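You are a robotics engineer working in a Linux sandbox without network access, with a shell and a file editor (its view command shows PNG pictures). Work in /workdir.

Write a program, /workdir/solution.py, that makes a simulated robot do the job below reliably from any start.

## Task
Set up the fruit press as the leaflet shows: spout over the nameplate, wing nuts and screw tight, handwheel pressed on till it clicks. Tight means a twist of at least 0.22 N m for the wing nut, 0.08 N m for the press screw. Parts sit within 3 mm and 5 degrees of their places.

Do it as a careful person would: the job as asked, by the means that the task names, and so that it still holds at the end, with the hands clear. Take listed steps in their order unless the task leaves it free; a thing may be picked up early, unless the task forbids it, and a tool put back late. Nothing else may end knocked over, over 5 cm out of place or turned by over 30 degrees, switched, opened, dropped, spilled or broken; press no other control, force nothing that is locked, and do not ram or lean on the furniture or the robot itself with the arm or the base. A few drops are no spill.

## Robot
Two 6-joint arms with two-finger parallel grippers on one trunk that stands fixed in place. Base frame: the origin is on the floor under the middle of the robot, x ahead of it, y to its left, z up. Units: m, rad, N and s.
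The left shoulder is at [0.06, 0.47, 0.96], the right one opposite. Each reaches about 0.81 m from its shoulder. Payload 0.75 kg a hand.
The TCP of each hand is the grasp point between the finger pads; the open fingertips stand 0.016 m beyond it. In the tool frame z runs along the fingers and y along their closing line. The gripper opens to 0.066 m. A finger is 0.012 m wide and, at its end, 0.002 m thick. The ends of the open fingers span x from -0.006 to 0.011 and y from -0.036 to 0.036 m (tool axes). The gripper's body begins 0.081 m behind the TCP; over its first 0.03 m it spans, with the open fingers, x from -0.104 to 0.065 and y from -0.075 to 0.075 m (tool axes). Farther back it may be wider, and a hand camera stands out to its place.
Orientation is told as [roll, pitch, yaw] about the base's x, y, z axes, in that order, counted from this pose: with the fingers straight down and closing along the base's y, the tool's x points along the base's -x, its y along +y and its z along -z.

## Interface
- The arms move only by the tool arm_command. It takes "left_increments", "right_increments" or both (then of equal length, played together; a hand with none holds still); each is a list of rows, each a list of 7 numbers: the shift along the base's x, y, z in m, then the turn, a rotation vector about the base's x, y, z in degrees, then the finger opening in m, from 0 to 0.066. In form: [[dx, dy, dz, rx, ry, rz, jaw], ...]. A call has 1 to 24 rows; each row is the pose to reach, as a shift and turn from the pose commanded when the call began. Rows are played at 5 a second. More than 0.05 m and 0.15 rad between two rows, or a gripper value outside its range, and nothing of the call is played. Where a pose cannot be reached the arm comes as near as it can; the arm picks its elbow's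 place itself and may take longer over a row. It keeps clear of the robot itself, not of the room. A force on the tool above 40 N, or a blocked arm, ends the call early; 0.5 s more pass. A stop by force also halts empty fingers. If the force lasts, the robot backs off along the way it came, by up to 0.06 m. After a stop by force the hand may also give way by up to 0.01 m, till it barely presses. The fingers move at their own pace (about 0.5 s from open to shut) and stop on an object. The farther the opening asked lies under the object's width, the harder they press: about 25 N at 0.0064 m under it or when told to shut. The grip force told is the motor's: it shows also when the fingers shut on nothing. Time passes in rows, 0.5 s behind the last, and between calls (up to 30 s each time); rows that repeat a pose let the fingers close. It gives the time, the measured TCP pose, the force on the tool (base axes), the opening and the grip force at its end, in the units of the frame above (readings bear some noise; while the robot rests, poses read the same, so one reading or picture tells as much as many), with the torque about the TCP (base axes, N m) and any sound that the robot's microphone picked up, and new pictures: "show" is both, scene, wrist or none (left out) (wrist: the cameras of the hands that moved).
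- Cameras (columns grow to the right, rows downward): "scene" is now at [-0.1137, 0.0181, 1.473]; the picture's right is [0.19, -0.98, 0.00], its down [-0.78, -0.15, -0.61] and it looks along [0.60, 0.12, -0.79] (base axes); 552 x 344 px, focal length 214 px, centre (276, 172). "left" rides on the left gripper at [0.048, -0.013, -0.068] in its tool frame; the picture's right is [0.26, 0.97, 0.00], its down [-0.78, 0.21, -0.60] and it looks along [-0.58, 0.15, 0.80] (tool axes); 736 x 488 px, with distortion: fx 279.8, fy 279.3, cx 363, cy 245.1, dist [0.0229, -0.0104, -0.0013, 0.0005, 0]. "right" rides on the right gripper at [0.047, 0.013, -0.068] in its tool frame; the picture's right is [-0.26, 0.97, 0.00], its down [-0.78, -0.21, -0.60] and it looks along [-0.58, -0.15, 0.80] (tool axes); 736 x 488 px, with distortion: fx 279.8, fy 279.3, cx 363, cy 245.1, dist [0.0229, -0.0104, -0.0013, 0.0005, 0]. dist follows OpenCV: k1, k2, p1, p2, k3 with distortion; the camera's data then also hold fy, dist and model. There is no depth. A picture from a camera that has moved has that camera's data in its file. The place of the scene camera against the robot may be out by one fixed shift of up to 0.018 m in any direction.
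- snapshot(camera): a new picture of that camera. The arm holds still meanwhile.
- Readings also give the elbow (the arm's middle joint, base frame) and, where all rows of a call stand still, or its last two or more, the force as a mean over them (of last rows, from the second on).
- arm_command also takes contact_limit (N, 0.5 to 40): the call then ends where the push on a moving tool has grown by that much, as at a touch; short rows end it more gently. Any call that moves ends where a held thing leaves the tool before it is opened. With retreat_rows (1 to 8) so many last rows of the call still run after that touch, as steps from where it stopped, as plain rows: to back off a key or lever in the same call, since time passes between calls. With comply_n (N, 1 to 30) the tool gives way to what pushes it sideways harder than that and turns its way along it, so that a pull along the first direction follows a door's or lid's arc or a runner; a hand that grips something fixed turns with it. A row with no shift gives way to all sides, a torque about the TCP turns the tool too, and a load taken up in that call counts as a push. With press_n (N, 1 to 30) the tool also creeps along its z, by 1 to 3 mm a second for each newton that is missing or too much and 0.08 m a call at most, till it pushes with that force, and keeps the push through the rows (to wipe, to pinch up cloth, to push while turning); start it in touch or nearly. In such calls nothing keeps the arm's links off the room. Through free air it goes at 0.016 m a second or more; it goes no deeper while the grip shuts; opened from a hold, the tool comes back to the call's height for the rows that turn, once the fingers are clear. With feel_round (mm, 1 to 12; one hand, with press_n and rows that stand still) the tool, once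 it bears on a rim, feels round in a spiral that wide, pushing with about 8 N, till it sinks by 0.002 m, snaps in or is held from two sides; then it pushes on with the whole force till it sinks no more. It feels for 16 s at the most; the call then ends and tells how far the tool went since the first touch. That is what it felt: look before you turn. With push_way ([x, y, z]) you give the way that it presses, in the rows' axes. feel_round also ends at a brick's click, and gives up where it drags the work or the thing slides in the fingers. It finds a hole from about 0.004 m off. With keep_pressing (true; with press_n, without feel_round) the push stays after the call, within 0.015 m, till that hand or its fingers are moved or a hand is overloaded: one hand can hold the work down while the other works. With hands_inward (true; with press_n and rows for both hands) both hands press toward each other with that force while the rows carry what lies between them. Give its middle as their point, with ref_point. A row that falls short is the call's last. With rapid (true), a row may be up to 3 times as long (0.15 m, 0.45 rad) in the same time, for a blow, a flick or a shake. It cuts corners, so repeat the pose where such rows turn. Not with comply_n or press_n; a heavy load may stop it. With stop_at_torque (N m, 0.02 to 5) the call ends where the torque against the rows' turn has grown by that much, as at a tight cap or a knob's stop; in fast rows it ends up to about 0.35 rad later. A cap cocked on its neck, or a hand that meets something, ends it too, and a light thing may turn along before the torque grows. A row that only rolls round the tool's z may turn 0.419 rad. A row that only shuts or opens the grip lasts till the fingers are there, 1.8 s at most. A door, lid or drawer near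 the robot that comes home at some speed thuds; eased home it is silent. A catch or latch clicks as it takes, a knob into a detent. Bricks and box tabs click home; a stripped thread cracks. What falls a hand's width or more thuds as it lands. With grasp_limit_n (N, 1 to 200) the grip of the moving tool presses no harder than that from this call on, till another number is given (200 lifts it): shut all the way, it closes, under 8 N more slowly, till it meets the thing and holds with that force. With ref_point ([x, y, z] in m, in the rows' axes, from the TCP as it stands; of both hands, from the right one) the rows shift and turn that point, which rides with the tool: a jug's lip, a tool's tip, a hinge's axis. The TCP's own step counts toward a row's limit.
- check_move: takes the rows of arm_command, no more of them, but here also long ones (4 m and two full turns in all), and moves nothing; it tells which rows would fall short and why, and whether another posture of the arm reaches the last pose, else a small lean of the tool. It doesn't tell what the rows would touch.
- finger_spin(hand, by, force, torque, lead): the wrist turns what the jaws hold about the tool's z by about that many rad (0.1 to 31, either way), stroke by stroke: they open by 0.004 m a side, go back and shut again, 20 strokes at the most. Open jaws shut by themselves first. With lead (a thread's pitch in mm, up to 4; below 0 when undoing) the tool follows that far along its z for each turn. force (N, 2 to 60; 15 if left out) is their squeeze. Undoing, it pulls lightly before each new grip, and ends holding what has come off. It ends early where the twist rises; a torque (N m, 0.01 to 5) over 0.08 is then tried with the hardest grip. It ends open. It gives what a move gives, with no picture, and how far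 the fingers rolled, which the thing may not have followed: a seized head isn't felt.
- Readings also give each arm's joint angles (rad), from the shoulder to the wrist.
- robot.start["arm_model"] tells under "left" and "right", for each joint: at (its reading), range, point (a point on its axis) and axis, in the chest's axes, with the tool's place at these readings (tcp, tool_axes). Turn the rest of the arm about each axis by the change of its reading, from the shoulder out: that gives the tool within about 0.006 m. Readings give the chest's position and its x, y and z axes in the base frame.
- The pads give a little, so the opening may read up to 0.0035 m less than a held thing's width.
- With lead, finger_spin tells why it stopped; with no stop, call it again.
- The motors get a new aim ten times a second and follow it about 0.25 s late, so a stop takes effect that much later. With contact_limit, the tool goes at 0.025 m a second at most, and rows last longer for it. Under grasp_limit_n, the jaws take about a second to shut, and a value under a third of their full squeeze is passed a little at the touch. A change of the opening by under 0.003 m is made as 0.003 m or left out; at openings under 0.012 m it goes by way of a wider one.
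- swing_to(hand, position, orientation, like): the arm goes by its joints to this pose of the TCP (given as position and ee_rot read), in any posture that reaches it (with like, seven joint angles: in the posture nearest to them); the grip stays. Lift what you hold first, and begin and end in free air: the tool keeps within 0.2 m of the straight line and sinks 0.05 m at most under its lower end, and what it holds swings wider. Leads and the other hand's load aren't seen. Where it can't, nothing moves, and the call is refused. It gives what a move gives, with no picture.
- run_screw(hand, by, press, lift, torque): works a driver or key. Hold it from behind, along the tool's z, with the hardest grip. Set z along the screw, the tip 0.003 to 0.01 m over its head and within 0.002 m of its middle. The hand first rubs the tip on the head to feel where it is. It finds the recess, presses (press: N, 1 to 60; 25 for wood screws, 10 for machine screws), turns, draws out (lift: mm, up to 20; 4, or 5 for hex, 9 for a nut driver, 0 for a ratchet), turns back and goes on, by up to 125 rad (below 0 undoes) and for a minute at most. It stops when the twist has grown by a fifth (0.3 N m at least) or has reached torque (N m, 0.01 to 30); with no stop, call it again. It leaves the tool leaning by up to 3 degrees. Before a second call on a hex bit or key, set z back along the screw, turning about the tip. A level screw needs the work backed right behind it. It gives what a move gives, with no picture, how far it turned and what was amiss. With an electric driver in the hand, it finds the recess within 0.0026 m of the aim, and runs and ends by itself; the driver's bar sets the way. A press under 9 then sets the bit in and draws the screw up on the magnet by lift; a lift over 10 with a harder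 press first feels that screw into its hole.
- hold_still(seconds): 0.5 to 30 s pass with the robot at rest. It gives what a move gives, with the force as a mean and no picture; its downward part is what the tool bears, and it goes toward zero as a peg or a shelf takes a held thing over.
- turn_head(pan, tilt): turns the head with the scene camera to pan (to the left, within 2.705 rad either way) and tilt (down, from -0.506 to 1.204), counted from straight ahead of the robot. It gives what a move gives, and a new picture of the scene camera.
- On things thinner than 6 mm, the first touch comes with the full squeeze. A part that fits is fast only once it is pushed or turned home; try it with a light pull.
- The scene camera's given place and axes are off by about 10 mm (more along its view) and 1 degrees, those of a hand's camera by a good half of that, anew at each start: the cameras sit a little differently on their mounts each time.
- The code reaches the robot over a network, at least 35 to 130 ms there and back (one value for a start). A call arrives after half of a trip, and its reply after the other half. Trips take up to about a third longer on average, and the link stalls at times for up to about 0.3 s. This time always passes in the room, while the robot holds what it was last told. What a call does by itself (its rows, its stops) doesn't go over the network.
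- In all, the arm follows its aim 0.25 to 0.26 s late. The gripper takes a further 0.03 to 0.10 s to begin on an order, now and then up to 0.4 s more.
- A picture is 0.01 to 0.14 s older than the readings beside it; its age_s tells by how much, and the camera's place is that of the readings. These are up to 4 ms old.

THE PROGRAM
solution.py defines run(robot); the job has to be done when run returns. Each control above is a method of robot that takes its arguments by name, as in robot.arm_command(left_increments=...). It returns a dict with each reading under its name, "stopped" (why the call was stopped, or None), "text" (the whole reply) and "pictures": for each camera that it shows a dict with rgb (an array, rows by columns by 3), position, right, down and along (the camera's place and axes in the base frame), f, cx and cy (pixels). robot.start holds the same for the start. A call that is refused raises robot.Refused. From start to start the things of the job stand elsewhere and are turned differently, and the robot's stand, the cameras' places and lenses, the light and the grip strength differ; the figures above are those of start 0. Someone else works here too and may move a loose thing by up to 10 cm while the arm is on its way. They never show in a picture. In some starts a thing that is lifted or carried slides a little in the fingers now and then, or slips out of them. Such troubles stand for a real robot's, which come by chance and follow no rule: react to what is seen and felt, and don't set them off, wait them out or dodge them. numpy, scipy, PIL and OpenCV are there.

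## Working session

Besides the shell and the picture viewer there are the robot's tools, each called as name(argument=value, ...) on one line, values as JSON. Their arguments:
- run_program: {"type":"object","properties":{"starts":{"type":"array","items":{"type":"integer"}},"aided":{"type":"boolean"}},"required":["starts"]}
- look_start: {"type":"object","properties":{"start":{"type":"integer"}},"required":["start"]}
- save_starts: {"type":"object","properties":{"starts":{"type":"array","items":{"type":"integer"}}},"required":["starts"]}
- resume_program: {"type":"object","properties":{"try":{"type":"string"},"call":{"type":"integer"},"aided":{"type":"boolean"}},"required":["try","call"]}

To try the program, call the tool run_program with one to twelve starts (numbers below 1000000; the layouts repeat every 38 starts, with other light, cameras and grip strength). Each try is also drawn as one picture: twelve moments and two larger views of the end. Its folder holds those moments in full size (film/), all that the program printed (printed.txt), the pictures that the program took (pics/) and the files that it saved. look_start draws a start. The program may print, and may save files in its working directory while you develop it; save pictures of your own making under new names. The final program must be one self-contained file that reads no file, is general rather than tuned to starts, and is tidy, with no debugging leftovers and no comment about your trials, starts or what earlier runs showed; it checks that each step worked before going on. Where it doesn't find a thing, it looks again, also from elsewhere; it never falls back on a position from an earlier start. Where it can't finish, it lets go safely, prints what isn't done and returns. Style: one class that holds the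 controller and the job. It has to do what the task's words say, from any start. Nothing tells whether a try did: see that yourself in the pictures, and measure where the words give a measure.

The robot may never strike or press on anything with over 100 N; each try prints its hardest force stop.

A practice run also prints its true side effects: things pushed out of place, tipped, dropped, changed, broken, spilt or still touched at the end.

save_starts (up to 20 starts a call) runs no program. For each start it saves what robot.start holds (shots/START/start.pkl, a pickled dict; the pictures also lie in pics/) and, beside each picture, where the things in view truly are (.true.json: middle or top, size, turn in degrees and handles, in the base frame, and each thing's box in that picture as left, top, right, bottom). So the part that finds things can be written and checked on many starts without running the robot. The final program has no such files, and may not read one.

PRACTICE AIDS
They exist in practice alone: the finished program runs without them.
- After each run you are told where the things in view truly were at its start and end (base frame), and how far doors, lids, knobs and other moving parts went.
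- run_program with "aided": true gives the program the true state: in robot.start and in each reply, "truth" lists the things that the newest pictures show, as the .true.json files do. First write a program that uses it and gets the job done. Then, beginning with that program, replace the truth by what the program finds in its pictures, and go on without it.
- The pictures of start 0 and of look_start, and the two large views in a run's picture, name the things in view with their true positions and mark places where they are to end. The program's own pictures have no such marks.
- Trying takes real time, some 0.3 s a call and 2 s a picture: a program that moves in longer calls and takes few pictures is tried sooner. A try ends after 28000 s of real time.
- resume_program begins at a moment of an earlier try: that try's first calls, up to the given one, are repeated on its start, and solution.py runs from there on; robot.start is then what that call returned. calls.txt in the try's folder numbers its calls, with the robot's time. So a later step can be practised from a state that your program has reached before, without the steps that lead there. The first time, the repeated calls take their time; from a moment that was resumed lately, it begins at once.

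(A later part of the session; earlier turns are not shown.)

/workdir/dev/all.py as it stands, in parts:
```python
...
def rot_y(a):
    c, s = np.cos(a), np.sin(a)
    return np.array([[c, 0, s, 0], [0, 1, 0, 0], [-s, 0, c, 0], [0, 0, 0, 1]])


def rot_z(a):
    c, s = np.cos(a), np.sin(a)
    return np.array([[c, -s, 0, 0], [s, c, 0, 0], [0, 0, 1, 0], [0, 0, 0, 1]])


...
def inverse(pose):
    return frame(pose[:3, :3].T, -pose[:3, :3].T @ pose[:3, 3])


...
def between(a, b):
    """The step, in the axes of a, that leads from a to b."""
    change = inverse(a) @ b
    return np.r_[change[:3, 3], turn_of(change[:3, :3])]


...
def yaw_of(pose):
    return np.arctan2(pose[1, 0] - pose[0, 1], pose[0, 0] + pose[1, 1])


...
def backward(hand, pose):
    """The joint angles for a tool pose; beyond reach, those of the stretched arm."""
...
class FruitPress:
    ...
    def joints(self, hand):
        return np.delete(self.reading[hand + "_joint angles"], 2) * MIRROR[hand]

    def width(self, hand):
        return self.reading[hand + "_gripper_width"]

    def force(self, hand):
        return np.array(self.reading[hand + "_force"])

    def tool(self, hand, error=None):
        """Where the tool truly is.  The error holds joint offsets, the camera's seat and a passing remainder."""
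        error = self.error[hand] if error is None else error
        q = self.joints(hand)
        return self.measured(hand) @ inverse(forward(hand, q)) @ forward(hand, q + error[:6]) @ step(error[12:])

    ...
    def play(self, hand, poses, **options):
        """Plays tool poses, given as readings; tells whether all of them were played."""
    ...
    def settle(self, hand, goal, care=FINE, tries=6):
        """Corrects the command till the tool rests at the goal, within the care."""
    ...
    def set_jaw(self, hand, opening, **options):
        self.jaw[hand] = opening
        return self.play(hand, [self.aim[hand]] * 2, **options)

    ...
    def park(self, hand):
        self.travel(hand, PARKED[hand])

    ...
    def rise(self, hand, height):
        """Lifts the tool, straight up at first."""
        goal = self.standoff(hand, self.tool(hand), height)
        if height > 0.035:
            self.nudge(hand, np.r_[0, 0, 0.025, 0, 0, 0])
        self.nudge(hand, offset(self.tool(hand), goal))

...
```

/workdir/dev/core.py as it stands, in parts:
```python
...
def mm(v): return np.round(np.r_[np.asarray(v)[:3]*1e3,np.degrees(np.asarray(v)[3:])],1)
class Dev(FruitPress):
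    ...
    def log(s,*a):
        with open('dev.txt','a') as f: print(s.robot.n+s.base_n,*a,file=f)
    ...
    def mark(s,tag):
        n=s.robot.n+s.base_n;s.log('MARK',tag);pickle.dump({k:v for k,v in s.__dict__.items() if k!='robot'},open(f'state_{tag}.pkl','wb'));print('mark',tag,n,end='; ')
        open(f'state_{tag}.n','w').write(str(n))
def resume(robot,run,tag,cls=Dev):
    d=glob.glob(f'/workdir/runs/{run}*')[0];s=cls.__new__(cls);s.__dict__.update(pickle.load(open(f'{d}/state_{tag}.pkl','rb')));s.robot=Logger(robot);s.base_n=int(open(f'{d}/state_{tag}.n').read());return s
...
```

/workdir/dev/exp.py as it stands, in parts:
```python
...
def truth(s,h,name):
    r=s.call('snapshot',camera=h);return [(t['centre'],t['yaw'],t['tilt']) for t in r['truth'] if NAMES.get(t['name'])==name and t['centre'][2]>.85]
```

```bash
cd /workdir; cat src/f_skill.py dev/core.py dev/exp.py solution.py
```

```text
    # ------------------------------------------------------------ taking and setting down

    def grasps(self, name, pose):
        """Tool poses, in the part's frame, that hold a part lying at this pose."""
        spec = PARTS[name]
        radius, height, past = spec.grip
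        depth = at(-0.001, 0, past - 0.017)
        leans = np.radians(np.arange(-42, 49, 6))
        if name == "screw":
            spot, heading = apply(pose, [0, 0, height]), np.arctan2(-pose[1, 2], -pose[0, 2])
            return [Record(pose=inverse(pose) @ pointing(spot, heading + turn, lean) @ depth, lean=lean)
                    for turn in (0, PI) for lean in leans]
        turns = (0, PI) if spec.period == PI else np.radians(np.arange(0, 360, 15))
        return [Record(pose=rot_z(turn) @ pointing((0, side, height), 0, lean) @ depth, lean=lean)
                for turn in turns for side in {radius, -radius} for lean in leans]

    def ease(self, hand, name, place, grasp, rise, points):
        """How comfortably the hand holds a part at a place and lifts it from there; below 0 it cannot."""
        pose, jaw = place @ grasp, PARTS[name].opening
        postures = [self.angles_for(hand, raised(pose, height)) for height in (0, rise)]
        joints = min(leeway(q) for q in postures)
        if joints < 0 or self.headroom(pose, jaw) < -0.0015:
            return -1.0
        room = min(self.clearance(raised(pose, height), jaw, points) for height in (0, 0.015, 0.035))
        return min(joints / 0.25, (room - 0.002) / 0.006, 1.0)

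    def plan_carry(self, name, goals, rise, hands=HANDS):
        """The best hand, grasp and goal with which a part can go straight from where it lies to one of the goals."""
        points, place, options = self.obstacles(name), self.where[name], []
        own = PARTS[name].shape.cloud
        own = own[np.abs(np.hypot(*own[:, :2].T) - 0.0556) < 0.004] if name == "pan" else own[:0]
        for hand, grasp in itertools.product(hands, self.grasps(name, place)):
            if leeway(self.angles_for(hand, raised(place @ grasp.pose, 0.03))) < 0:
                continue
            if self.clearance(grasp.pose, PARTS[name].opening, own[own[:, 2] > 0.005]) < 0.002:
                continue
            for goal in goals(hand, grasp.pose):
                postures = [self.angles_for(hand, pose @ grasp.pose) for pose in (place, raised(goal, rise))]
                leans = sum(PI - tilt_of(pose @ grasp.pose) for pose in (place, goal))
                cost = leans + sum(0.1 * abs(q[5]) + 0.1 * abs(q[3]) + 4 * max(0.2 - leeway(q), 0) for q in postures)
                if leeway(postures[1]) >= 0:
                    options.append(Record(hand=hand, grasp=grasp.pose, goal=goal, cost=cost))
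        best = None
        for option in sorted(options, key=lambda o: o.cost):
            if best and option.cost > best.cost:
                break
            ease = min(self.ease(option.hand, name, place, option.grasp, 0.03, points),
                       self.ease(option.hand, name, option.goal, option.grasp, rise, points))
            option.cost += 1 - ease
            if ease >= 0 and (not best or option.cost < best.cost):
                best = option
        return best

    def turned(self, name, pose):
        """The poses that are as good as this one for the part."""
        period = PARTS[name].period if PARTS[name].period in (PI, 2 * PI) and name[:3] != "nut" else PI / 12
        return [pose @ rot_z(turn) for turn in np.arange(0, 2 * PI - 0.01, period)]

    def inspect(self, hand, name, least=0.55):
        return self.sight(hand, self.picture(hand), name, least)

    def standoff(self, hand, pose, rise):
        """A pose this much higher than the given one, drawn back toward the shoulder if need be."""
        back = unit((SHOULDER[hand] - pose[:3, 3]) * [1, 1, 0])
        options = [at(*(back * k * 0.01 + UP * rise)) @ pose for k in range(8)]
        return next((option for option in options if leeway(self.angles_for(hand, option)) > 0), options[-1])

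    def descend(self, hand, goal, stride=0.015, press=6.0):
        """Lowers the tool to the goal, or till it bears on something; gives how much higher it stopped."""
        for _ in range(20):
            miss = offset(self.tool(hand), goal)
            if -miss[2] < 0.0008 or self.force(hand)[2] > press:
                break
            self.nudge(hand, np.r_[miss[:2], np.clip(miss[2] * 0.8, -stride, -0.0015), miss[3:]], FINE * [1, 1, 0.3, 1, 1, 1])
        return -offset(self.tool(hand), goal)[2]

    def rise(self, hand, height):
        """Lifts the tool, straight up at first."""
        goal = self.standoff(hand, self.tool(hand), height)
        if height > 0.035:
            self.nudge(hand, np.r_[0, 0, 0.025, 0, 0, 0])
        self.nudge(hand, offset(self.tool(hand), goal))

    def check_hold(self, hand, view):
        """Fits the held part, to see how it sits in the fingers."""
        load = self.held[hand]
        prior = inverse(self.seat(hand)) @ load.pose
        shape, screens, rough = PARTS[load.name].shape, self.screens(hand, load.name), PARTS[load.name].rough
        information = np.diag(np.array([0.002, 0.002, 0.002, 0.04, 0.04, 0.04]) ** -2.0)
        fits = [fit_edges(view, shape, start, prior, information, screens, np.minimum(np.array([10, 7, 5, 3, 2, 2]) * rough, 12))
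                for start in (prior, best_shift(view, shape, prior, 30, screens)[0])]
        fit = max(fits, key=lambda f: f.score)
        if fit.score > 0.5:
            load.pose = self.seat(hand) @ fit.pose
        return fit

    def take(self, hand, name, grasp):
        spec = PARTS[name]
        self.jaw[hand] = OPEN
        self.travel(hand, self.standoff(hand, self.where[name] @ grasp, 0.06))
        if not self.inspect(hand, name, 0.45).good:
            return False
        self.jaw[hand] = spec.opening
        above = spec.shape.corners[:, 2].max() - spec.grip[1] + spec.grip[2] + 0.008 if name != "screw" else 0.028
        self.nudge(hand, offset(self.tool(hand), raised(self.where[name] @ grasp, above + 0.008)))
        self.inspect(hand, name, 0.45)
        goal = self.where[name] @ grasp
        self.settle(hand, raised(goal, above), FAIR, 3)
        self.descend(hand, goal)
        self.settle(hand, goal, FAIR, 2)
        self.set_jaw(hand, 0.0)
        pose = inverse(self.tool(hand)) @ self.where.pop(name)
        self.held[hand] = Record(name=name, pose=at(0, (inverse(grasp) - pose)[1, 3]) @ pose)
        self.rise(hand, 0.03)
        return True

    def let_go(self, hand):
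        load, self.held[hand] = self.held[hand], None
        self.note(load.name, self.tool(hand) @ load.pose, [0.002, 0.002, 0.002, 0.03, 0.03, 0.03])
        self.set_jaw(hand, PARTS[load.name].opening)

import sys,os;sys.path.insert(0,'/workdir/dev')
from harness import *
import glob
exec(compile(''.join(open(f).read() for f in sorted(glob.glob('/workdir/src/*.py'))),'/workdir/dev/all.py','exec'))
open('/workdir/dev/all.py','w').write(''.join(open(f).read() for f in sorted(glob.glob('/workdir/src/*.py'))))
def pose_of(t):
    T=at(*t['centre'][:2],TABLE,np.radians(t['yaw']))
    if t['name']=='juice pan': T=T@at(0,.015)
    if t['name']=='press screw': T=at(*t['centre'],np.radians(t['yaw']+180))@rot_y(np.radians(79))@at(z=-.032)
    return T
def truth_poses(s):
    from lays import lay
    out={}
    for t in lay(s%38):
        if t['name'] not in NAMES: continue
        n=NAMES[t['name']];n=n if n!='nut' else 'nut2' if 'nut1' in out else 'nut1';T=at(*t['centre'][:2],TABLE,np.radians(t['yaw']))
        if n=='pan': T=T@at(0,.015)
        if n=='screw': T=at(*t['centre'],np.radians(t['yaw']+180))@rot_y(np.radians(79))@at(z=-.032)
        out[n]=T
    return out
def mm(v): return np.round(np.r_[np.asarray(v)[:3]*1e3,np.degrees(np.asarray(v)[3:])],1)
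class Dev(FruitPress):
    "keeps overlays of the fits, and checkpoints"
    base_n=0;verbose=True
    def log(s,*a):
        with open('dev.txt','a') as f: print(s.robot.n+s.base_n,*a,file=f)
    def picture(s,hand):
        v=super().picture(hand);v.n=s.robot.n;v.hand=hand;return v
    def keep(s,hand,view,name,fit):
        px=visible_edges(view,PARTS[name].shape,fit.pose,s.screens(hand,name))[2]
        with open('fits.pkl','ab') as f: pickle.dump((getattr(view,'n',0),hand,name,fit.score,px),f)
    def sight(s,hand,view,name,*a,**k):
        before=offset(s.tool(hand),s.where[name]);f=super().sight(hand,view,name,*a,**k);s.keep(hand,view,name,f)
        s.log('sight',hand,name,round(f.score,2),f.count,round(f.surprise,1),f.good,mm(offset(s.tool(hand),s.where[name])-before)[:3]);return f
    def check_hold(s,hand,view):
        b=s.held[hand].pose;f=super().check_hold(hand,view);s.keep(hand,view,s.held[hand].name,f)
        s.log('hold',s.held[hand].name,round(f.score,2),f.count,mm(between(b,s.held[hand].pose)),'w',s.width(hand));return f
    def settle(s,hand,goal,*a,**k):
        n=s.robot.n;b=mm(offset(goal,s.tool(hand)));r=super().settle(hand,goal,*a,**k);s.log('settle',r,s.robot.n-n,b,'->',mm(offset(goal,s.tool(hand))));return r
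    def descend(s,hand,goal,*a,**k):
        n=s.robot.n;r=super().descend(hand,goal,*a,**k);s.log('descend',s.robot.n-n,mm(offset(goal,s.tool(hand))),s.force(hand));return r
    def call(s,name,**k):
        r=super().call(name,**k)
        if r.get('stopped') or 'out of reach' in r['text']: s.log('STOP',name,r.get('stopped'),[l for l in r['text'].split('\n') if not l.startswith(('left_','right_','clock','chest','head','right j','left j'))])
        return r
    def inspect(s,hand,name,least=.55):
        f=super().inspect(hand,name,least)
        if not f.good and s.cheat:
            r=s.call('snapshot',camera='scene')
            for t in r.get('truth',[]):
                if NAMES.get(t['name'])==name.rstrip('12') and .01<np.linalg.norm(np.array(t['centre'][:2])-apply(s.where[name],[0,-.015*(name=='pan'),.032*(name=='screw')])[:2])<.115:
                    s.note(name,pose_of(t),[.004,.004,.0003,.002,.002,.03]);s.log('CHEAT',name)
        return f
    cheat=True
    def mark(s,tag):
        n=s.robot.n+s.base_n;s.log('MARK',tag);pickle.dump({k:v for k,v in s.__dict__.items() if k!='robot'},open(f'state_{tag}.pkl','wb'));print('mark',tag,n,end='; ')
        open(f'state_{tag}.n','w').write(str(n))
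def resume(robot,run,tag,cls=Dev):
    d=glob.glob(f'/workdir/runs/{run}*')[0];s=cls.__new__(cls);s.__dict__.update(pickle.load(open(f'{d}/state_{tag}.pkl','rb')));s.robot=Logger(robot);s.base_n=int(open(f'{d}/state_{tag}.n').read());return s
def fits(run):
    d=glob.glob(f'/workdir/runs/{run}*')[0];out=[]
    with open(d+'/fits.pkl','rb') as f:
        try:
            while 1: out.append(pickle.load(f))
        except EOFError: pass
    return d,out
def show(run,ns,cols=3,scale=.75,box=None,centre=None):
    d,F=fits(run);ims=[]
    for n in ns:
        for f in glob.glob(f'{d}/im{n:04d}_*.png'):
            fs=[x for x in F if x[0]==n];px=np.vstack([x[4] for x in fs]+[np.zeros((0,2))])
            ims.append(overlay(cv2.imread(f)[:,:,::-1],px,scale,box,f'{n} '+' '.join(f'{x[2]}{x[3]:.2f}' for x in fs),centre))
    mosaic(ims,cols=cols)
from core import *
def calibrate(s):
    for h in HANDS:
        tg=apply(s.where['base'],[0,0,.07]);b=s.bearing(h,tg);k=0
        for daz,lean,spin,far in((0,.5,0,.33),(0,0.15,0,.24),(.9,.55,0,.26),(-.9,.55,0,.26),(0,.25,-1.6,.26),(0,.3,1.5,.26),(0,.7,0,.3)):
            P=s.viewpoint(h,tg,far,b+daz,lean,spin)
            if leeway(s.angles_for(h,P))<0 or s.clearance(P,OPEN,s.obstacles())<.02: continue
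            s.travel(h,P);v=s.picture(h);s.sight(h,v,'base');k+=1
            if k>=4: break
        s.park(h)
def fetch(s,name,goals,rise,hands=HANDS):
    for k in range(3):
        plan=s.plan_carry(name,goals,rise,hands);s.log('PLAN',name,plan.hand,round(plan.cost,2),'lean',np.degrees(PI-tilt_of(plan.goal@plan.grasp)).round())
        if s.take(plan.hand,name,plan.grasp): return plan
def hover(s,name,refs,seat):
    spec=PARTS[name];plan=fetch(s,name,lambda h,g:s.turned(name,seat()),spec.entry+.012)
    h=plan.hand;turn=inverse(seat())@plan.goal
    s.check_hold(h,s.picture(h))
    goal=lambda:seat()@turn@inverse(s.held[h].pose)
    s.travel(h,s.standoff(h,goal(),spec.entry+.03))
    for k in(.014,.004):
        v=s.picture(h);s.check_hold(h,v)
        for r in refs: s.sight(h,v,r)
        s.descend(h,raised(goal(),spec.entry+k));
    s.settle(h,raised(goal(),spec.entry+.004))
    return h,turn
def put(s,name,refs):
    spec=PARTS[name];seat=lambda:s.where['base']@at(z=spec.seat)
    h,turn=hover(s,name,refs,seat);goal=lambda:seat()@turn@inverse(s.held[h].pose)
    s.descend(h,raised(goal(),-.002),.007);v=s.picture(h);s.check_hold(h,v);s.log('before release',mm(between(seat()@turn,s.tool(h)@s.held[h].pose)))
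    s.let_go(h);s.rise(h,.07);v=s.picture(h);s.sight(h,v,'base');s.sight(h,v,name);s.log('SEATED',name,mm(between(seat()@turn,s.where[name])))
    s.park(h);s.mark(name)
def begin(robot,S):
    s=Dev(Logger(robot))
    for n,p in truth_poses(S).items(): s.note(n,p,[.001,.001,.0002,.001,.001,.01] if n=='base' else [.004,.004,.0003,.002,.002,.03])
    for h in HANDS: s.find_fingers(h,prepare(robot.start['pictures'][h]))
    for h in HANDS: s.swing(h,PARKED[h])
    calibrate(s);s.mark('cal');return s
def refind(s,name):
    r=s.call('snapshot',camera='scene')
    ts=[t for t in r.get('truth',[]) if NAMES.get(t['name'])==name.rstrip('12')]
    if name[:3]=='nut':
        o='nut1' if name=='nut2' else 'nut2';ts.sort(key=lambda t:-np.linalg.norm(np.array(t['centre'][:2])-s.where[o][:2,3]))
    s.log('REFIND',ts[0]);s.note(name,pose_of(ts[0]),[.004,.004,.0003,.002,.002,.03])
def tried(s,f,name,*a):
    for k in range(3):
        try: return f(s,name,*a)
        except RuntimeError as e:
            s.log('TROUBLE',name,e);print('trouble',name,e)
            for h in HANDS:
                if s.held[h]:
                    if s.width(h)>.002: raise
                    s.held[h]=None;s.jaw[h]=OPEN
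                s.park(h)
            refind(s,name)
def say(r): return [l for l in r['text'].split('\n') if not l.startswith(('left_','right_','clock','chest','head','right j','left j'))]
def feel(s,h,press,mmr,rows=2,**k):
    t=s.reading['clock'];b=s.tool(h);r=s.call('arm_command',**{h+'_increments':[[0,0,0,0,0,0,float(s.jaw[h])]]*rows},press_n=press,push_way=[0,0,-1],**({'feel_round':mmr} if mmr else {}),**k);s.lose_aim(h)
    s.log('FEEL',round(r['clock']-t,1),'s',mm(offset(b,s.tool(h))),s.force(h),say(r));return r
def watch(s,h,target,far=.14,lean=1.0,daz=0):
    for l in(lean,lean+.2,lean-.2,lean-.4):
        P=s.viewpoint(h,target,far,s.bearing(h,target)+daz,l)
        if leeway(s.angles_for(h,P))>0: break
    s.travel(h,P)
def follow(s,h,poses,**k):
    qs=[s.angles_for(h,p) for p in poses];now=backward(h,s.measured(h));lag=backward(h,s.aim[h])-now;out=[]
    for q in qs:
        ch=q-now;lag=np.where(np.abs(ch)>.002,s.lag(h,q,ch),lag);now=np.where(np.abs(ch)>.002,q,now);out.append(forward(h,q+lag))
    rows=[];last=s.aim[h]
    for p in out:
        w=offset(last,p);n=int(max(np.linalg.norm(w[:3])/.04,np.linalg.norm(w[3:])/.14))+1;rows+=[moved(last,w*(i+1)/n) for i in range(n)];last=p
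    return s.play(h,rows+rows[-1:],**k)
def truth(s,h,name):
    r=s.call('snapshot',camera=h);return [(t['centre'],t['yaw'],t['tilt']) for t in r['truth'] if NAMES.get(t['name'])==name and t['centre'][2]>.85]
import sys; sys.path.insert(0,'/workdir/dev')
from exp import *
def run(robot):
    s=resume(robot,'020','nd');name='nut1';spec=PARTS[name];h='left'
    seat=s.where['base']@at(-.1,0,spec.seat);G=inverse(s.held[h].pose);yaw=yaw_of(inverse(seat)@s.tool(h)@s.held[h].pose)
    P=lambda y,z:seat@at(z=z,yaw=y)@G
    height=lambda:(inverse(seat)@s.tool(h)@inverse(G))[2,3]
    def st(tag): s.log(tag,mm(between(seat,s.tool(h)@inverse(G)))[:3],np.degrees(yaw_of(inverse(seat)@s.tool(h)@inverse(G))).round(),'f',s.force(h),'t',s.reading[h+'_ft_torque'],'w',s.width(h),'q6',s.joints(h)[5])
    def arc(a,z,**k):
        nonlocal yaw
        n=int(abs(a)/.12)+1;ok=follow(s,h,[P(yaw+a*(i+1)/n,z) for i in range(n)],**k);yaw+=a;return ok
    s.park('right');s.log(truth(s,h,'nut'));first=True
    for stroke in range(14):
        for i in range(2 if first else 4):
            ok=arc(-PI/4,height()-.002);st('turn')
            if not ok or abs(s.reading[h+"_ft_torque"][2])>.3: break
        s.log(truth(s,h,'nut'));first=False
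        if not ok or abs(s.reading[h+'_ft_torque'][2])>.3: break
        z=height();s.set_jaw(h,.054);st('open');arc(PI,z+.001);s.settle(h,P(yaw,z),FAIR,2);s.set_jaw(h,0);st('shut')
    s.mark('nt')
```

```bash
cd /workdir; cat dev/harness.py dev/lays.py dev/t6.py; cat runs/020_start94/dev.txt | tail -30; echo; cat runs/023_start94/dev.txt | cut -c1-220 | head -70
```

```text
import pickle,cv2,numpy as np,time,traceback
np.set_printoptions(precision=4,suppress=True,linewidth=170)
class Logger:
    "robot proxy: logs all calls for offline replay"
    def __init__(s,robot):
        s._r=robot;s.Refused=robot.Refused;s.start=robot.start;s.log=[];s.truth={};s._f=open('log.pkl','wb');s.n=-1;s._note('start',{},robot.start)
    def _note(s,name,kw,r):
        s.n+=1;r=dict(r);pics=r.get('pictures') or {}
        for c,p in pics.items(): cv2.imwrite(f'im{s.n:04d}_{c}.png',p['rgb'][:,:,::-1])
        r['pictures']={c:{k:v for k,v in p.items() if k!='rgb'} for c,p in pics.items()}
        pickle.dump((name,kw,r),s._f);s._f.flush()
    def __getattr__(s,name):
        def f(**kw):
            r=getattr(s._r,name)(**kw);s._note(name,kw,r);return r
        return f
def readlog(run):
    import glob
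    d=glob.glob(f'/workdir/runs/{run}*')[0];L=[]
    with open(d+'/log.pkl','rb') as f:
        try:
            while 1: L.append(pickle.load(f))
        except EOFError: pass
    return d,L
def withpics(d,L,n):
    r=dict(L[n][2]);r['pictures']={c:{**p,'rgb':cv2.imread(f'{d}/im{n:04d}_{c}.png')[:,:,::-1].copy()} for c,p in r['pictures'].items()};return r
class End(BaseException): pass
class Replay:
    Refused=RuntimeError
    def __init__(s,run,until=10**9): s.d,s.L=readlog(run);s.n=0;s.until=until;s.start=withpics(s.d,s.L,0)
    def __getattr__(s,name):
        def f(**kw):
            s.n+=1
            if s.n>=len(s.L) or s.n>s.until: raise End()
            if s.L[s.n][0]!=name: print('DIVERGED at',s.n,name,s.L[s.n][0]);raise End()
            return withpics(s.d,s.L,s.n)
        return f
NAMES={'press base':'base','juice pan':'pan','slatted basket':'basket','apple pulp bag':'bag','pressing plate':'plate','thrust block':'block','press beam':'beam','wing nut':'nut','press screw':'screw','handwheel':'wheel','screw holder':'holder'}
def mosaic(ims,out='/workdir/dev/v.png',cols=3):
    H=max(i.shape[0] for i in ims);W=max(i.shape[1] for i in ims)
    ims=[cv2.copyMakeBorder(i,0,H-i.shape[0],0,W-i.shape[1],cv2.BORDER_CONSTANT) for i in ims]
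    while len(ims)%cols: ims.append(ims[0]*0)
    cv2.imwrite(out,np.vstack([np.hstack(ims[i:i+cols]) for i in range(0,len(ims),cols)]))
def overlay(rgb,pixels,scale=2,box=None,label='',centre=None):
    im=cv2.resize(rgb[:,:,::-1],None,fx=scale,fy=scale,interpolation=cv2.INTER_CUBIC)
    for u in pixels: cv2.circle(im,tuple(((u+.5)*scale*8-4).astype(int)),7,(0,255,0),-1,cv2.LINE_AA,3)
    if box:
        c=np.array(centre)*scale if centre is not None else (pixels.min(0)+pixels.max(0))/2*scale if len(pixels) else np.array([300,200])
        im=cv2.getRectSubPix(im,box,tuple(map(float,c)))
    im=cv2.rotate(im,cv2.ROTATE_180);cv2.putText(im,str(label),(3,14),0,.5,(0,255,255),1);return im
import sys;sys.path.insert(0,'/workdir/dev')
from lib import *
import glob
def lay(s):
    T={}
    for f in glob.glob(f'/workdir/shots/{s}/pics/*.true.json'):
        for t in json.load(open(f))['things']: T[(t['name'],tuple(t['centre']))]=t
    return list(T.values())
def tiltneed(p,lim=.585):
    out=[]
    for h in SH:
        D=np.linalg.norm(p[:2]-SH[h][:2])
        out.append(next((t for t in range(0,91) if np.hypot(D-L3*np.sin(np.radians(t)),p[2]+L3*np.cos(np.radians(t))-.96)<lim),99))
    return out
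if __name__=='__main__':
  for s in range(38):
    b=[t for t in lay(s) if t['name']=='press base'][0];c=np.array(b['centre']);a=np.radians(b['yaw']);e=np.array([np.cos(a),np.sin(a),0])*.1;c[2]=.94
    print(s,c[:2],b['yaw'],'posts',min(tiltneed(c+e)),min(tiltneed(c-e)),'mid L,R',tiltneed(c+[0,0,.02]))
import sys; sys.path.insert(0,'/workdir/dev')
from core import *
for S in (18,1,12):
  st=pickle.load(open(f'/workdir/shots/{S}/start.pkl','rb'));s=FruitPress(Record(start=st))
  for n,p in truth_poses(S).items(): s.note(n,p,[.001]*6)
  print(list(s.where))
  for name in 'pan basket bag plate block beam'.split():
    t=time.time();spec=PARTS[name];seat=s.where['base']@at(z=spec.seat)
    p=s.plan_carry(name,lambda h,g:s.turned(name,seat),spec.entry+.012)
    print(name,p and (p.hand,round(p.cost,2),np.degrees(PI-tilt_of(p.goal@p.grasp)).round()),round(time.time()-t,1),end='; ');s.where[name]=seat
  print()
294 PLAN nut1 left 1.36 lean 6.0
296 sight left nut1 0.84 99 0.6 True [ 0.9 -0.9 -0.5]
298 sight left nut1 0.85 96 0.6 True [ 0.3 -0.3 -0.1]
300 settle True 2 [ 0.9 -1.1  8.9 -0.1 -0.   0.1] -> [-0.5  0.4 -1.1  0.3  0.3  0.2]
303 descend 3 [ 0.8  0.3  0.   0.  -0.2  0.2] [ 1.9 -1.5  6.1]
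303 settle True 0 [ 0.8  0.3  0.   0.  -0.2  0.2] -> [ 0.8  0.3  0.   0.  -0.2  0.2]
306 hold nut1 0.75 76 [-0.5 -0.1 -0.1  0.1 -0.1  0. ] w 0.0166
308 hold nut1 0.79 77 [ 0.1 -0.2  0.  -0.8  0.1  0.1] w 0.0166
308 sight left base 0.97 118 0.9 True [-0.3  0.1  0.8]
308 sight left beam 0.84 35 0.6 True [ 0.  -0.4  0.2]
311 descend 3 [-0.1 -0.4 -0.4  0.2  0.1  0.1] [-5.6  3.9 -2.4]
312 hold nut1 0.81 76 [-0.1  0.  -0.   0.1  0.2  0.1] w 0.0166
312 sight left base 0.85 106 1.2 True [-0.5 -0.3  0.3]
312 sight left beam 0.87 32 0.3 True [ 0.1 -0.   0.1]
313 descend 1 [ 0.5 -0.2  0.7 -0.1 -0.  -0.2] [-0.1  0.7  0.9]
313 settle True 0 [ 0.5 -0.2  1.7 -0.1 -0.  -0.2] -> [ 0.5 -0.2  1.7 -0.1 -0.  -0.2]
315 MARK nh
324 descend 9 [ 0.3 -0.   8.  -0.3 -0.1 -0.1] [ 2.8 -2.1  6.9]
324 AT [ 0.3 -0.   6.  -0.3 -0.1 -0.1] [-0.792  0.681  0.976 -0.058  1.41   0.382]
326 hold nut1 0.9 60 [-0.2  0.1 -0.1  0.4  0.1 -0. ] w 0.0166
326 MARK nd

328 [([0.434, 0.067, 0.923], 115.0, 0)]
329 turn [1.1 0.1 5.9] 165.0 f [-2.2  1.5  2. ] t [-0.03, 0.07, 0.06] w 0.0166 q6 1.175
330 turn [1.7 0.1 5.9] 120.0 f [-4.8  3.   3. ] t [-0.24, -0.02, 0.08] w 0.0166 q6 1.958
331 [([0.434, 0.067, 0.923], 26.0, 0)]
332 open [ 0.5 -0.4  1.2] 120.0 f [-4.4  3.1 -0.4] t [-0.07, 0.0, -0.03] w 0.0536 q6 1.958
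334 settle True 0 [-0.5  0.9 -1.7 -0.3  0.5 -0.1] -> [-0.5  0.9 -1.7 -0.3  0.5 -0.1]
335 shut [-0.3 -0.4  4.2] -60.0 f [-3.9  5.3 -0.1] t [-0.17, -0.07, -0.02] w 0.0166 q6 -1.243
336 turn [-0.4 -0.2  3.8] -105.0 f [ 1.7 -3.9  1.4] t [0.15, -0.03, 0.03] w 0.0166 q6 -0.449
337 turn [ 0.5 -0.   3.8] -150.0 f [-2.9  3.6  2. ] t [-0.08, 0.01, 0.05] w 0.0166 q6 0.368
338 turn [1.  0.1 3.6] 165.0 f [-4.   3.1  1.4] t [-0.1, 0.02, 0.05] w 0.0166 q6 1.173
339 turn [ 1.5 -0.1  3.6] 120.0 f [-5.9  5.4  1.3] t [-0.15, -0.14, 0.07] w 0.0166 q6 1.958
340 [([0.434, 0.068, 0.922], -154.0, 0)]
341 open [0.3 0.4 1.2] 120.0 f [-0.1  1.2  1.3] t [0.03, -0.01, 0.0] w 0.0536 q6 1.96
343 settle True 0 [-0.6  0.7 -1.3 -0.2  0.5 -0.2] -> [-0.6  0.7 -1.3 -0.2  0.5 -0.2]
344 shut [-0.2 -0.5  2.1] -60.0 f [-2.8  3.2  0.3] t [-0.08, -0.05, -0.01] w 0.0166 q6 -1.239
345 turn [-0.5 -0.2  1.8] -105.0 f [ 4.3 -4.8  3. ] t [0.2, 0.08, 0.05] w 0.0166 q6 -0.45
346 turn [ 0.1 -0.1  1.6] -150.0 f [-3.8  3.7  2.6] t [-0.14, -0.03, 0.07] w 0.0166 q6 0.372
347 turn [ 0.8 -0.1  1.5] 165.0 f [-4.8  3.6  1.6] t [-0.07, -0.19, 0.02] w 0.0166 q6 1.183
348 turn [ 1.2 -0.2  1.5] 120.0 f [-4.3  2.6  2.5] t [-0.2, -0.04, 0.08] w 0.0166 q6 1.96
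349 [([0.434, 0.068, 0.922], 26.0, 0)]
350 open [ 0.4 -0.1 -0.7] 120.0 f [-3.7  3.1  0. ] t [-0.11, -0.04, 0.01] w 0.0536 q6 1.96
352 settle True 0 [ 0.1  1.3 -1.6 -0.1  0.3 -0.1] -> [ 0.1  1.3 -1.6 -0.1  0.3 -0.1]
353 shut [-0.9 -0.1 -0.1] -60.0 f [-1.8  2.4  0.2] t [-0.07, 0.04, -0.05] w 0.0166 q6 -1.244
354 turn [-0.3  0.4 -0.6] -105.0 f [ 3.9 -4.8 -1.1] t [-0.04, 0.03, 0.04] w 0.0166 q6 -0.45
355 turn [ 0.9  0.3 -0.8] -150.0 f [-4.8  3.6  2.2] t [-0.07, -0.22, 0.02] w 0.0166 q6 0.377
356 turn [ 1.7 -0.2 -1. ] 165.0 f [-2.6  1.9  1.5] t [-0.03, -0.02, 0.05] w 0.0166 q6 1.182
357 turn [ 1.9 -0.9 -1. ] 120.0 f [-4.5  2.7  1.1] t [-0.12, -0.04, 0.07] w 0.0166 q6 1.96
358 [([0.434, 0.068, 0.921], -154.0, 0)]
359 open [ 0.4 -0.6 -2.1] 120.0 f [-4.6  4.2  2.5] t [-0.16, -0.09, 0.01] w 0.0536 q6 1.967
363 settle False 2 [-28.9 -17.7  -2.7  -0.2   2.2  -5.1] -> [-23.7 -18.9  -0.4  -0.6   1.2  -3.9]
364 shut [ 22.5 -20.5  -2.8] -62.0 f [-11.7  -2.3   0.8] t [0.11, -0.05, 0.07] w 0.0 q6 -1.269
365 turn [ 15.  -14.6  -6.8] -106.0 f [-6.9 -5.8  2.3] t [0.14, 0.19, -0.02] w 0.0 q6 -0.466
366 turn [ 11.4 -11.1  -6. ] -150.0 f [-14.4   6.4   4.2] t [-0.07, -0.11, 0.03] w 0.0 q6 0.367
367 turn [ 4.1 -3.7 -6. ] 167.0 f [-15.9   8.3   5. ] t [-0.04, -0.21, 0.21] w 0.0 q6 1.157
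368 turn [-6.9  3.8 -4.4] 123.0 f [-16.2  12.9   6.7] t [-0.2, -0.19, 0.16] w 0.0 q6 1.941
369 [([0.463, 0.072, 0.921], -101.0, 0)]
370 open [-7.9  0.3 -3.2] 122.0 f [-1.   0.7  3.8] t [0.06, 0.09, -0.02] w 0.0533 q6 1.939
374 settle False 2 [ 7.8  7.3 -0.2  0.3 -0.1  1.2] -> [ 7.   7.  -1.9  0.3 -0.2  1.4]
375 shut [-10.4  11.8  -6.5] -58.0 f [-1.4  2.2  0.2] t [-0.05, -0.04, -0.05] w 0.0 q6 -1.265
376 turn [-7.2 11.2 -9.4] -103.0 f [ 4.5 -5.6  0.4] t [0.1, 0.05, 0.02] w 0.0 q6 -0.461
377 turn [ -7.7  10.8 -11.2] -148.0 f [-3.3  2.   0.2] t [0.06, 0.01, -0.01] w 0.0 q6 0.37
378 turn [ -7.8  10.6 -13.8] 167.0 f [-4.1  2.7 -1.6] t [0.02, -0.07, 0.03] w 0.0 q6 1.182
379 turn [ -8.7  12.5 -16.3] 122.0 f [-6.4  5.4 -0.6] t [-0.12, -0.05, 0.04] w 0.0 q6 1.953
380 [([0.481, 0.07, 0.921], -98.0, 0)]
381 open [-16.2  13.9 -14.7] 123.0 f [-3.2  5.1 10.1] t [-0.09, -0.14, -0.02] w 0.0518 q6 1.955
385 settle False 2 [11.9  7.6  0.9 -0.2 -0.6  1.9] -> [ 7.3  3.9  0.4 -0.2 -0.5  1.2]
386 shut [ -4.3   6.4 -15.6] -59.0 f [ 0.3 -0.1 -0.1] t [-0.04, -0.08, -0.03] w 0.0 q6 -1.264
387 turn [ -2.    4.3 -20.4] -104.0 f [ 5.8 -5.8  0. ] t [0.16, 0.07, 0.04] w 0.0 q6 -0.457
388 turn [ -2.5   4.2 -23.1] -149.0 f [-3.8  3.5 -0.1] t [-0.01, -0.09, -0.01] w 0.0 q6 0.382
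389 turn [ -2.   4. -26.] 166.0 f [-4.1  3.7 -0.9] t [0.0, -0.01, -0.01] w 0.0 q6 1.19
390 turn [ -4.    5.  -28.1] 121.0 f [-5.7  5.4 -0.9] t [-0.07, -0.06, 0.03] w 0.0 q6 1.967
391 [([0.493, 0.065, 0.921], -104.0, 0)]
392 open [ -5.3   3.4 -28. ] 121.0 f [-6.1  6.   3.1] t [-0.12, -0.09, 0.03] w 0.0533 q6 1.969
396 settle False 2 [ 4.6  1.7  0.  -0.2 -0.4  0.8] -> [ 3.1  1.7 -1.8  0.  -0.2  0.8]
397 shut [ -0.5   4.4 -29.7] -59.0 f [-2.9  2.9  0.5] t [-0.11, -0.04, -0.01] w 0.0 q6 -1.265
398 turn [  0.3   2.4 -33.2] -105.0 f [ 4.6 -5.1 -0.4] t [0.13, 0.05, 0.01] w 0.0 q6 -0.454
399 turn [ -0.8   1.4 -36.4] -150.0 f [-4.8  4.7 -1. ] t [-0.07, -0.11, -0.02] w 0.0 q6 0.38
400 turn [ -0.2   0.7 -38.9] 165.0 f [-4.6  3.8 -0.5] t [-0.06, -0.08, -0.01] w 0.0 q6 1.196
401 turn [ -0.9   2.3 -41.4] 120.0 f [-3.   3.9  0.8] t [-0.08, -0.05, 0.0] w 0.0 q6 1.974
402 [([0.493, 0.065, 0.921], -107.0, 0)]
403 open [ -2.5  -0.3 -39.8] 120.0 f [-8.8  9.9  6.9] t [-0.55, -0.53, 0.08] w 0.0518 q6 1.974
407 settle False 2 [ 1.5  0.3  0.4 -0.2 -0.1 -0. ] -> [ 1.5  0.2  0.4 -0.2 -0.1 -0. ]
408 shut [  0.3   2.9 -41. ] -60.0 f [-1.4  2.   0.2] t [-0.04, 0.02, 0.0] w 0.0 q6 -1.265
409 turn [ -0.6   1.1 -44. ] -105.0 f [ 4.1 -5.1 -0.9] t [0.09, 0.06, -0.02] w 0.0 q6 -0.459
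410 turn [  0.1   0.6 -46.1] -150.0 f [-4.   3.   0.4] t [-0.05, -0.08, -0.01] w 0.0 q6 0.377
411 turn [  0.4   0.9 -49.4] 165.0 f [-3.2  2.5  0.4] t [0.05, -0.01, -0.01] w 0.0 q6 1.197
412 turn [ -0.1   1.7 -52.8] 120.0 f [-5.4  4.7 -0.9] t [-0.11, -0.06, 0.01] w 0.0 q6 1.977
413 [([0.496, 0.065, 0.921], -108.0, 0)]
414 open [ -1.8   0.6 -50. ] 120.0 f [-10.1  10.5   4.4] t [-0.47, -0.55, 0.09] w 0.0522 q6 1.979
416 settle True 0 [ 0.8 -0.   0.1 -0.1 -0.4  0.1] -> [ 0.8 -0.   0.1 -0.1 -0.4  0.1]
```

View /workdir/runs/024_start23/pics/000_scene.png

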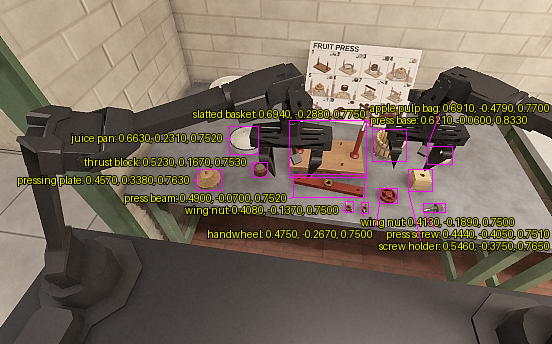

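View /workdir/dev/lay.png

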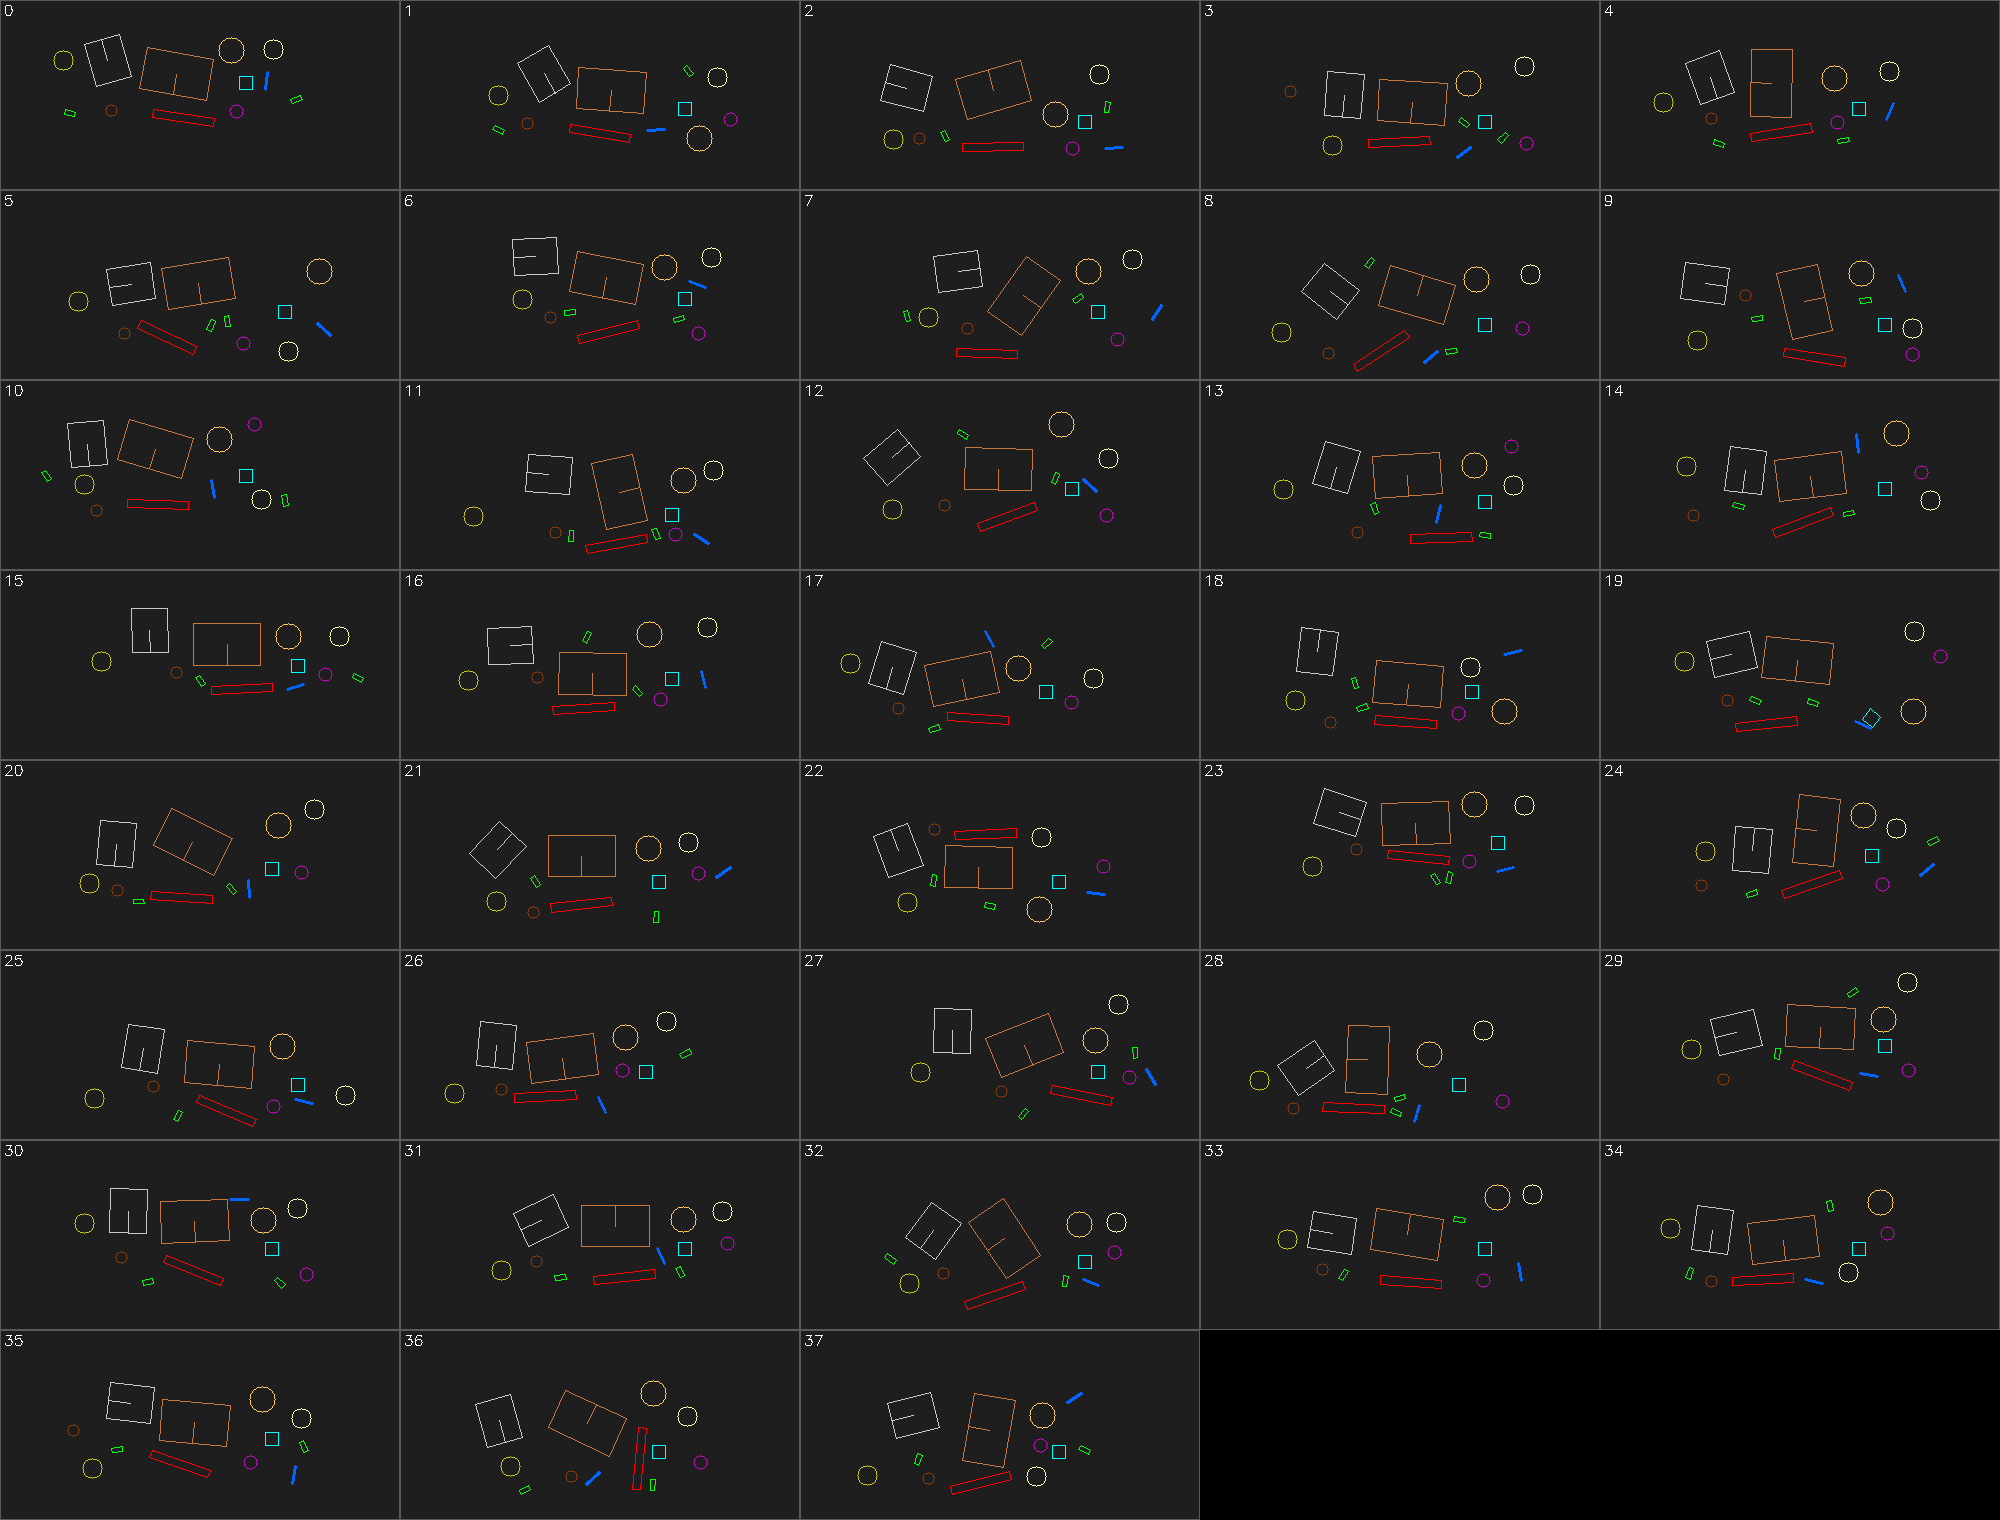

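```bash
cd /workdir; cat > solution.py <<'EOF'
import sys; sys.path.insert(0,'/workdir/dev')
from exp import *
def run(robot):
    s=resume(robot,'020','nd');name='nut1';spec=PARTS[name];h='left'
    seat=s.where['base']@at(-.1,0,spec.seat)
    def st(tag): s.log(tag,round(s.reading['clock'],1),mm(between(seat,s.tool(h)@at(z=.017)))[:3],np.degrees(yaw_of(inverse(seat)@s.tool(h)@rot_y(PI))).round(),'f',s.force(h),'t',s.reading[h+'_ft_torque'],'w',s.width(h),'q6',s.joints(h)[5],round(backward(h,s.aim[h])[5],3))
    def roll(a,pace,**k):
        n=int(abs(a)/pace)+1;return s.play(h,[s.aim[h]@rot_z(a*min((i+1)/n,1)) for i in range(n+1)],**k)
    s.park('right');s.log(truth(s,h,'nut'));st('start')
    s.set_jaw(h,.054);st('open');s.held[h]=None
    yaw=yaw_of(inverse(seat)@s.tool(h)@rot_y(PI))
    P=lambda y,z:seat@at(z=z,yaw=y)@rot_y(PI)@at(z=-.017)
    s.settle(h,P(yaw,.006),FAIR,3);roll(-PI/2,.4);s.log(truth(s,h,'nut'));roll(-PI/2,.4);yaw+=PI
    for stroke in range(16):
        s.settle(h,P(yaw,.0055),np.array([.002,.002,.0015,.04,.04,.06]),3);st('back')
        s.set_jaw(h,0);st('shut')
        ok=roll(PI,.14,stop_at_torque=.15);st('turn')
        s.log(truth(s,h,'nut'))
        if not ok: break
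        s.set_jaw(h,.054);roll(-PI,.4)
    s.mark('nt')
    for i in range(6):
        if abs(s.reading[h+'_ft_torque'][2])>.35: break
        roll(.04,.04);st('more')
    s.log(truth(s,h,'nut'))
    s.set_jaw(h,.054);s.rise(h,.05)
EOF
```

```text
(no output)
```

resume_program(try="020_start94", call=326, aided=true)

```text
start 94: the program ran to its end; ended at 582 s after 92 calls; force stops 0; side effects: none; picture: runs/025_start94/film.png
truly, at the start (base frame, m): press base middle [0.426, -0.032, 0.833], turned -95.0 degrees; juice pan middle [0.551, 0.318, 0.752], turned 83.0 degrees; slatted basket middle [0.321, -0.402, 0.775], turned 116.0 degrees; apple pulp bag middle [0.491, -0.27, 0.77], turned -98.0 degrees; pressing plate middle [0.364, 0.401, 0.763], turned -83.0 degrees; thrust block middle [0.279, 0.267, 0.753], turned 10.0 degrees; press beam middle [0.28, -0.022, 0.752], turned -94.0 degrees; wing nut middle [0.431, 0.173, 0.75], turned -161.0 degrees; wing nut middle [0.335, 0.144, 0.75], turned -70.0 degrees; press screw middle [0.549, -0.436, 0.751], turned 102.0 degrees; handwheel middle [0.313, -0.225, 0.75], turned -46.0 degrees; screw holder middle [0.396, -0.275, 0.765], turned -90.0 degrees; fruit press leaflet middle [0.707, -0.029, 0.873], turned -91.0 degrees
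truly, at the end (base frame, m): press base middle [0.425, -0.032, 0.833], turned -94.0 degrees; juice pan middle [0.411, -0.032, 0.782], turned -94.0 degrees; slatted basket middle [0.425, -0.032, 0.809], turned -154.0 degrees; apple pulp bag middle [0.427, -0.031, 0.804], turned -110.0 degrees; pressing plate middle [0.426, -0.032, 0.839], turned -170.0 degrees; thrust block middle [0.426, -0.032, 0.865], turned 70.0 degrees; press beam middle [0.426, -0.031, 0.902], turned -94.0 degrees; wing nut middle [0.433, 0.068, 0.916], turned 105.0 degrees; wing nut middle [0.335, 0.144, 0.75], turned -70.0 degrees; press screw middle [0.549, -0.436, 0.751], turned 102.0 degrees; handwheel middle [0.313, -0.225, 0.75], turned -46.0 degrees; fruit press leaflet middle [0.707, -0.029, 0.873], turned -91.0 degrees; screw holder middle [0.396, -0.275, 0.765], turned -90.0 degrees
mark nt 409;
```

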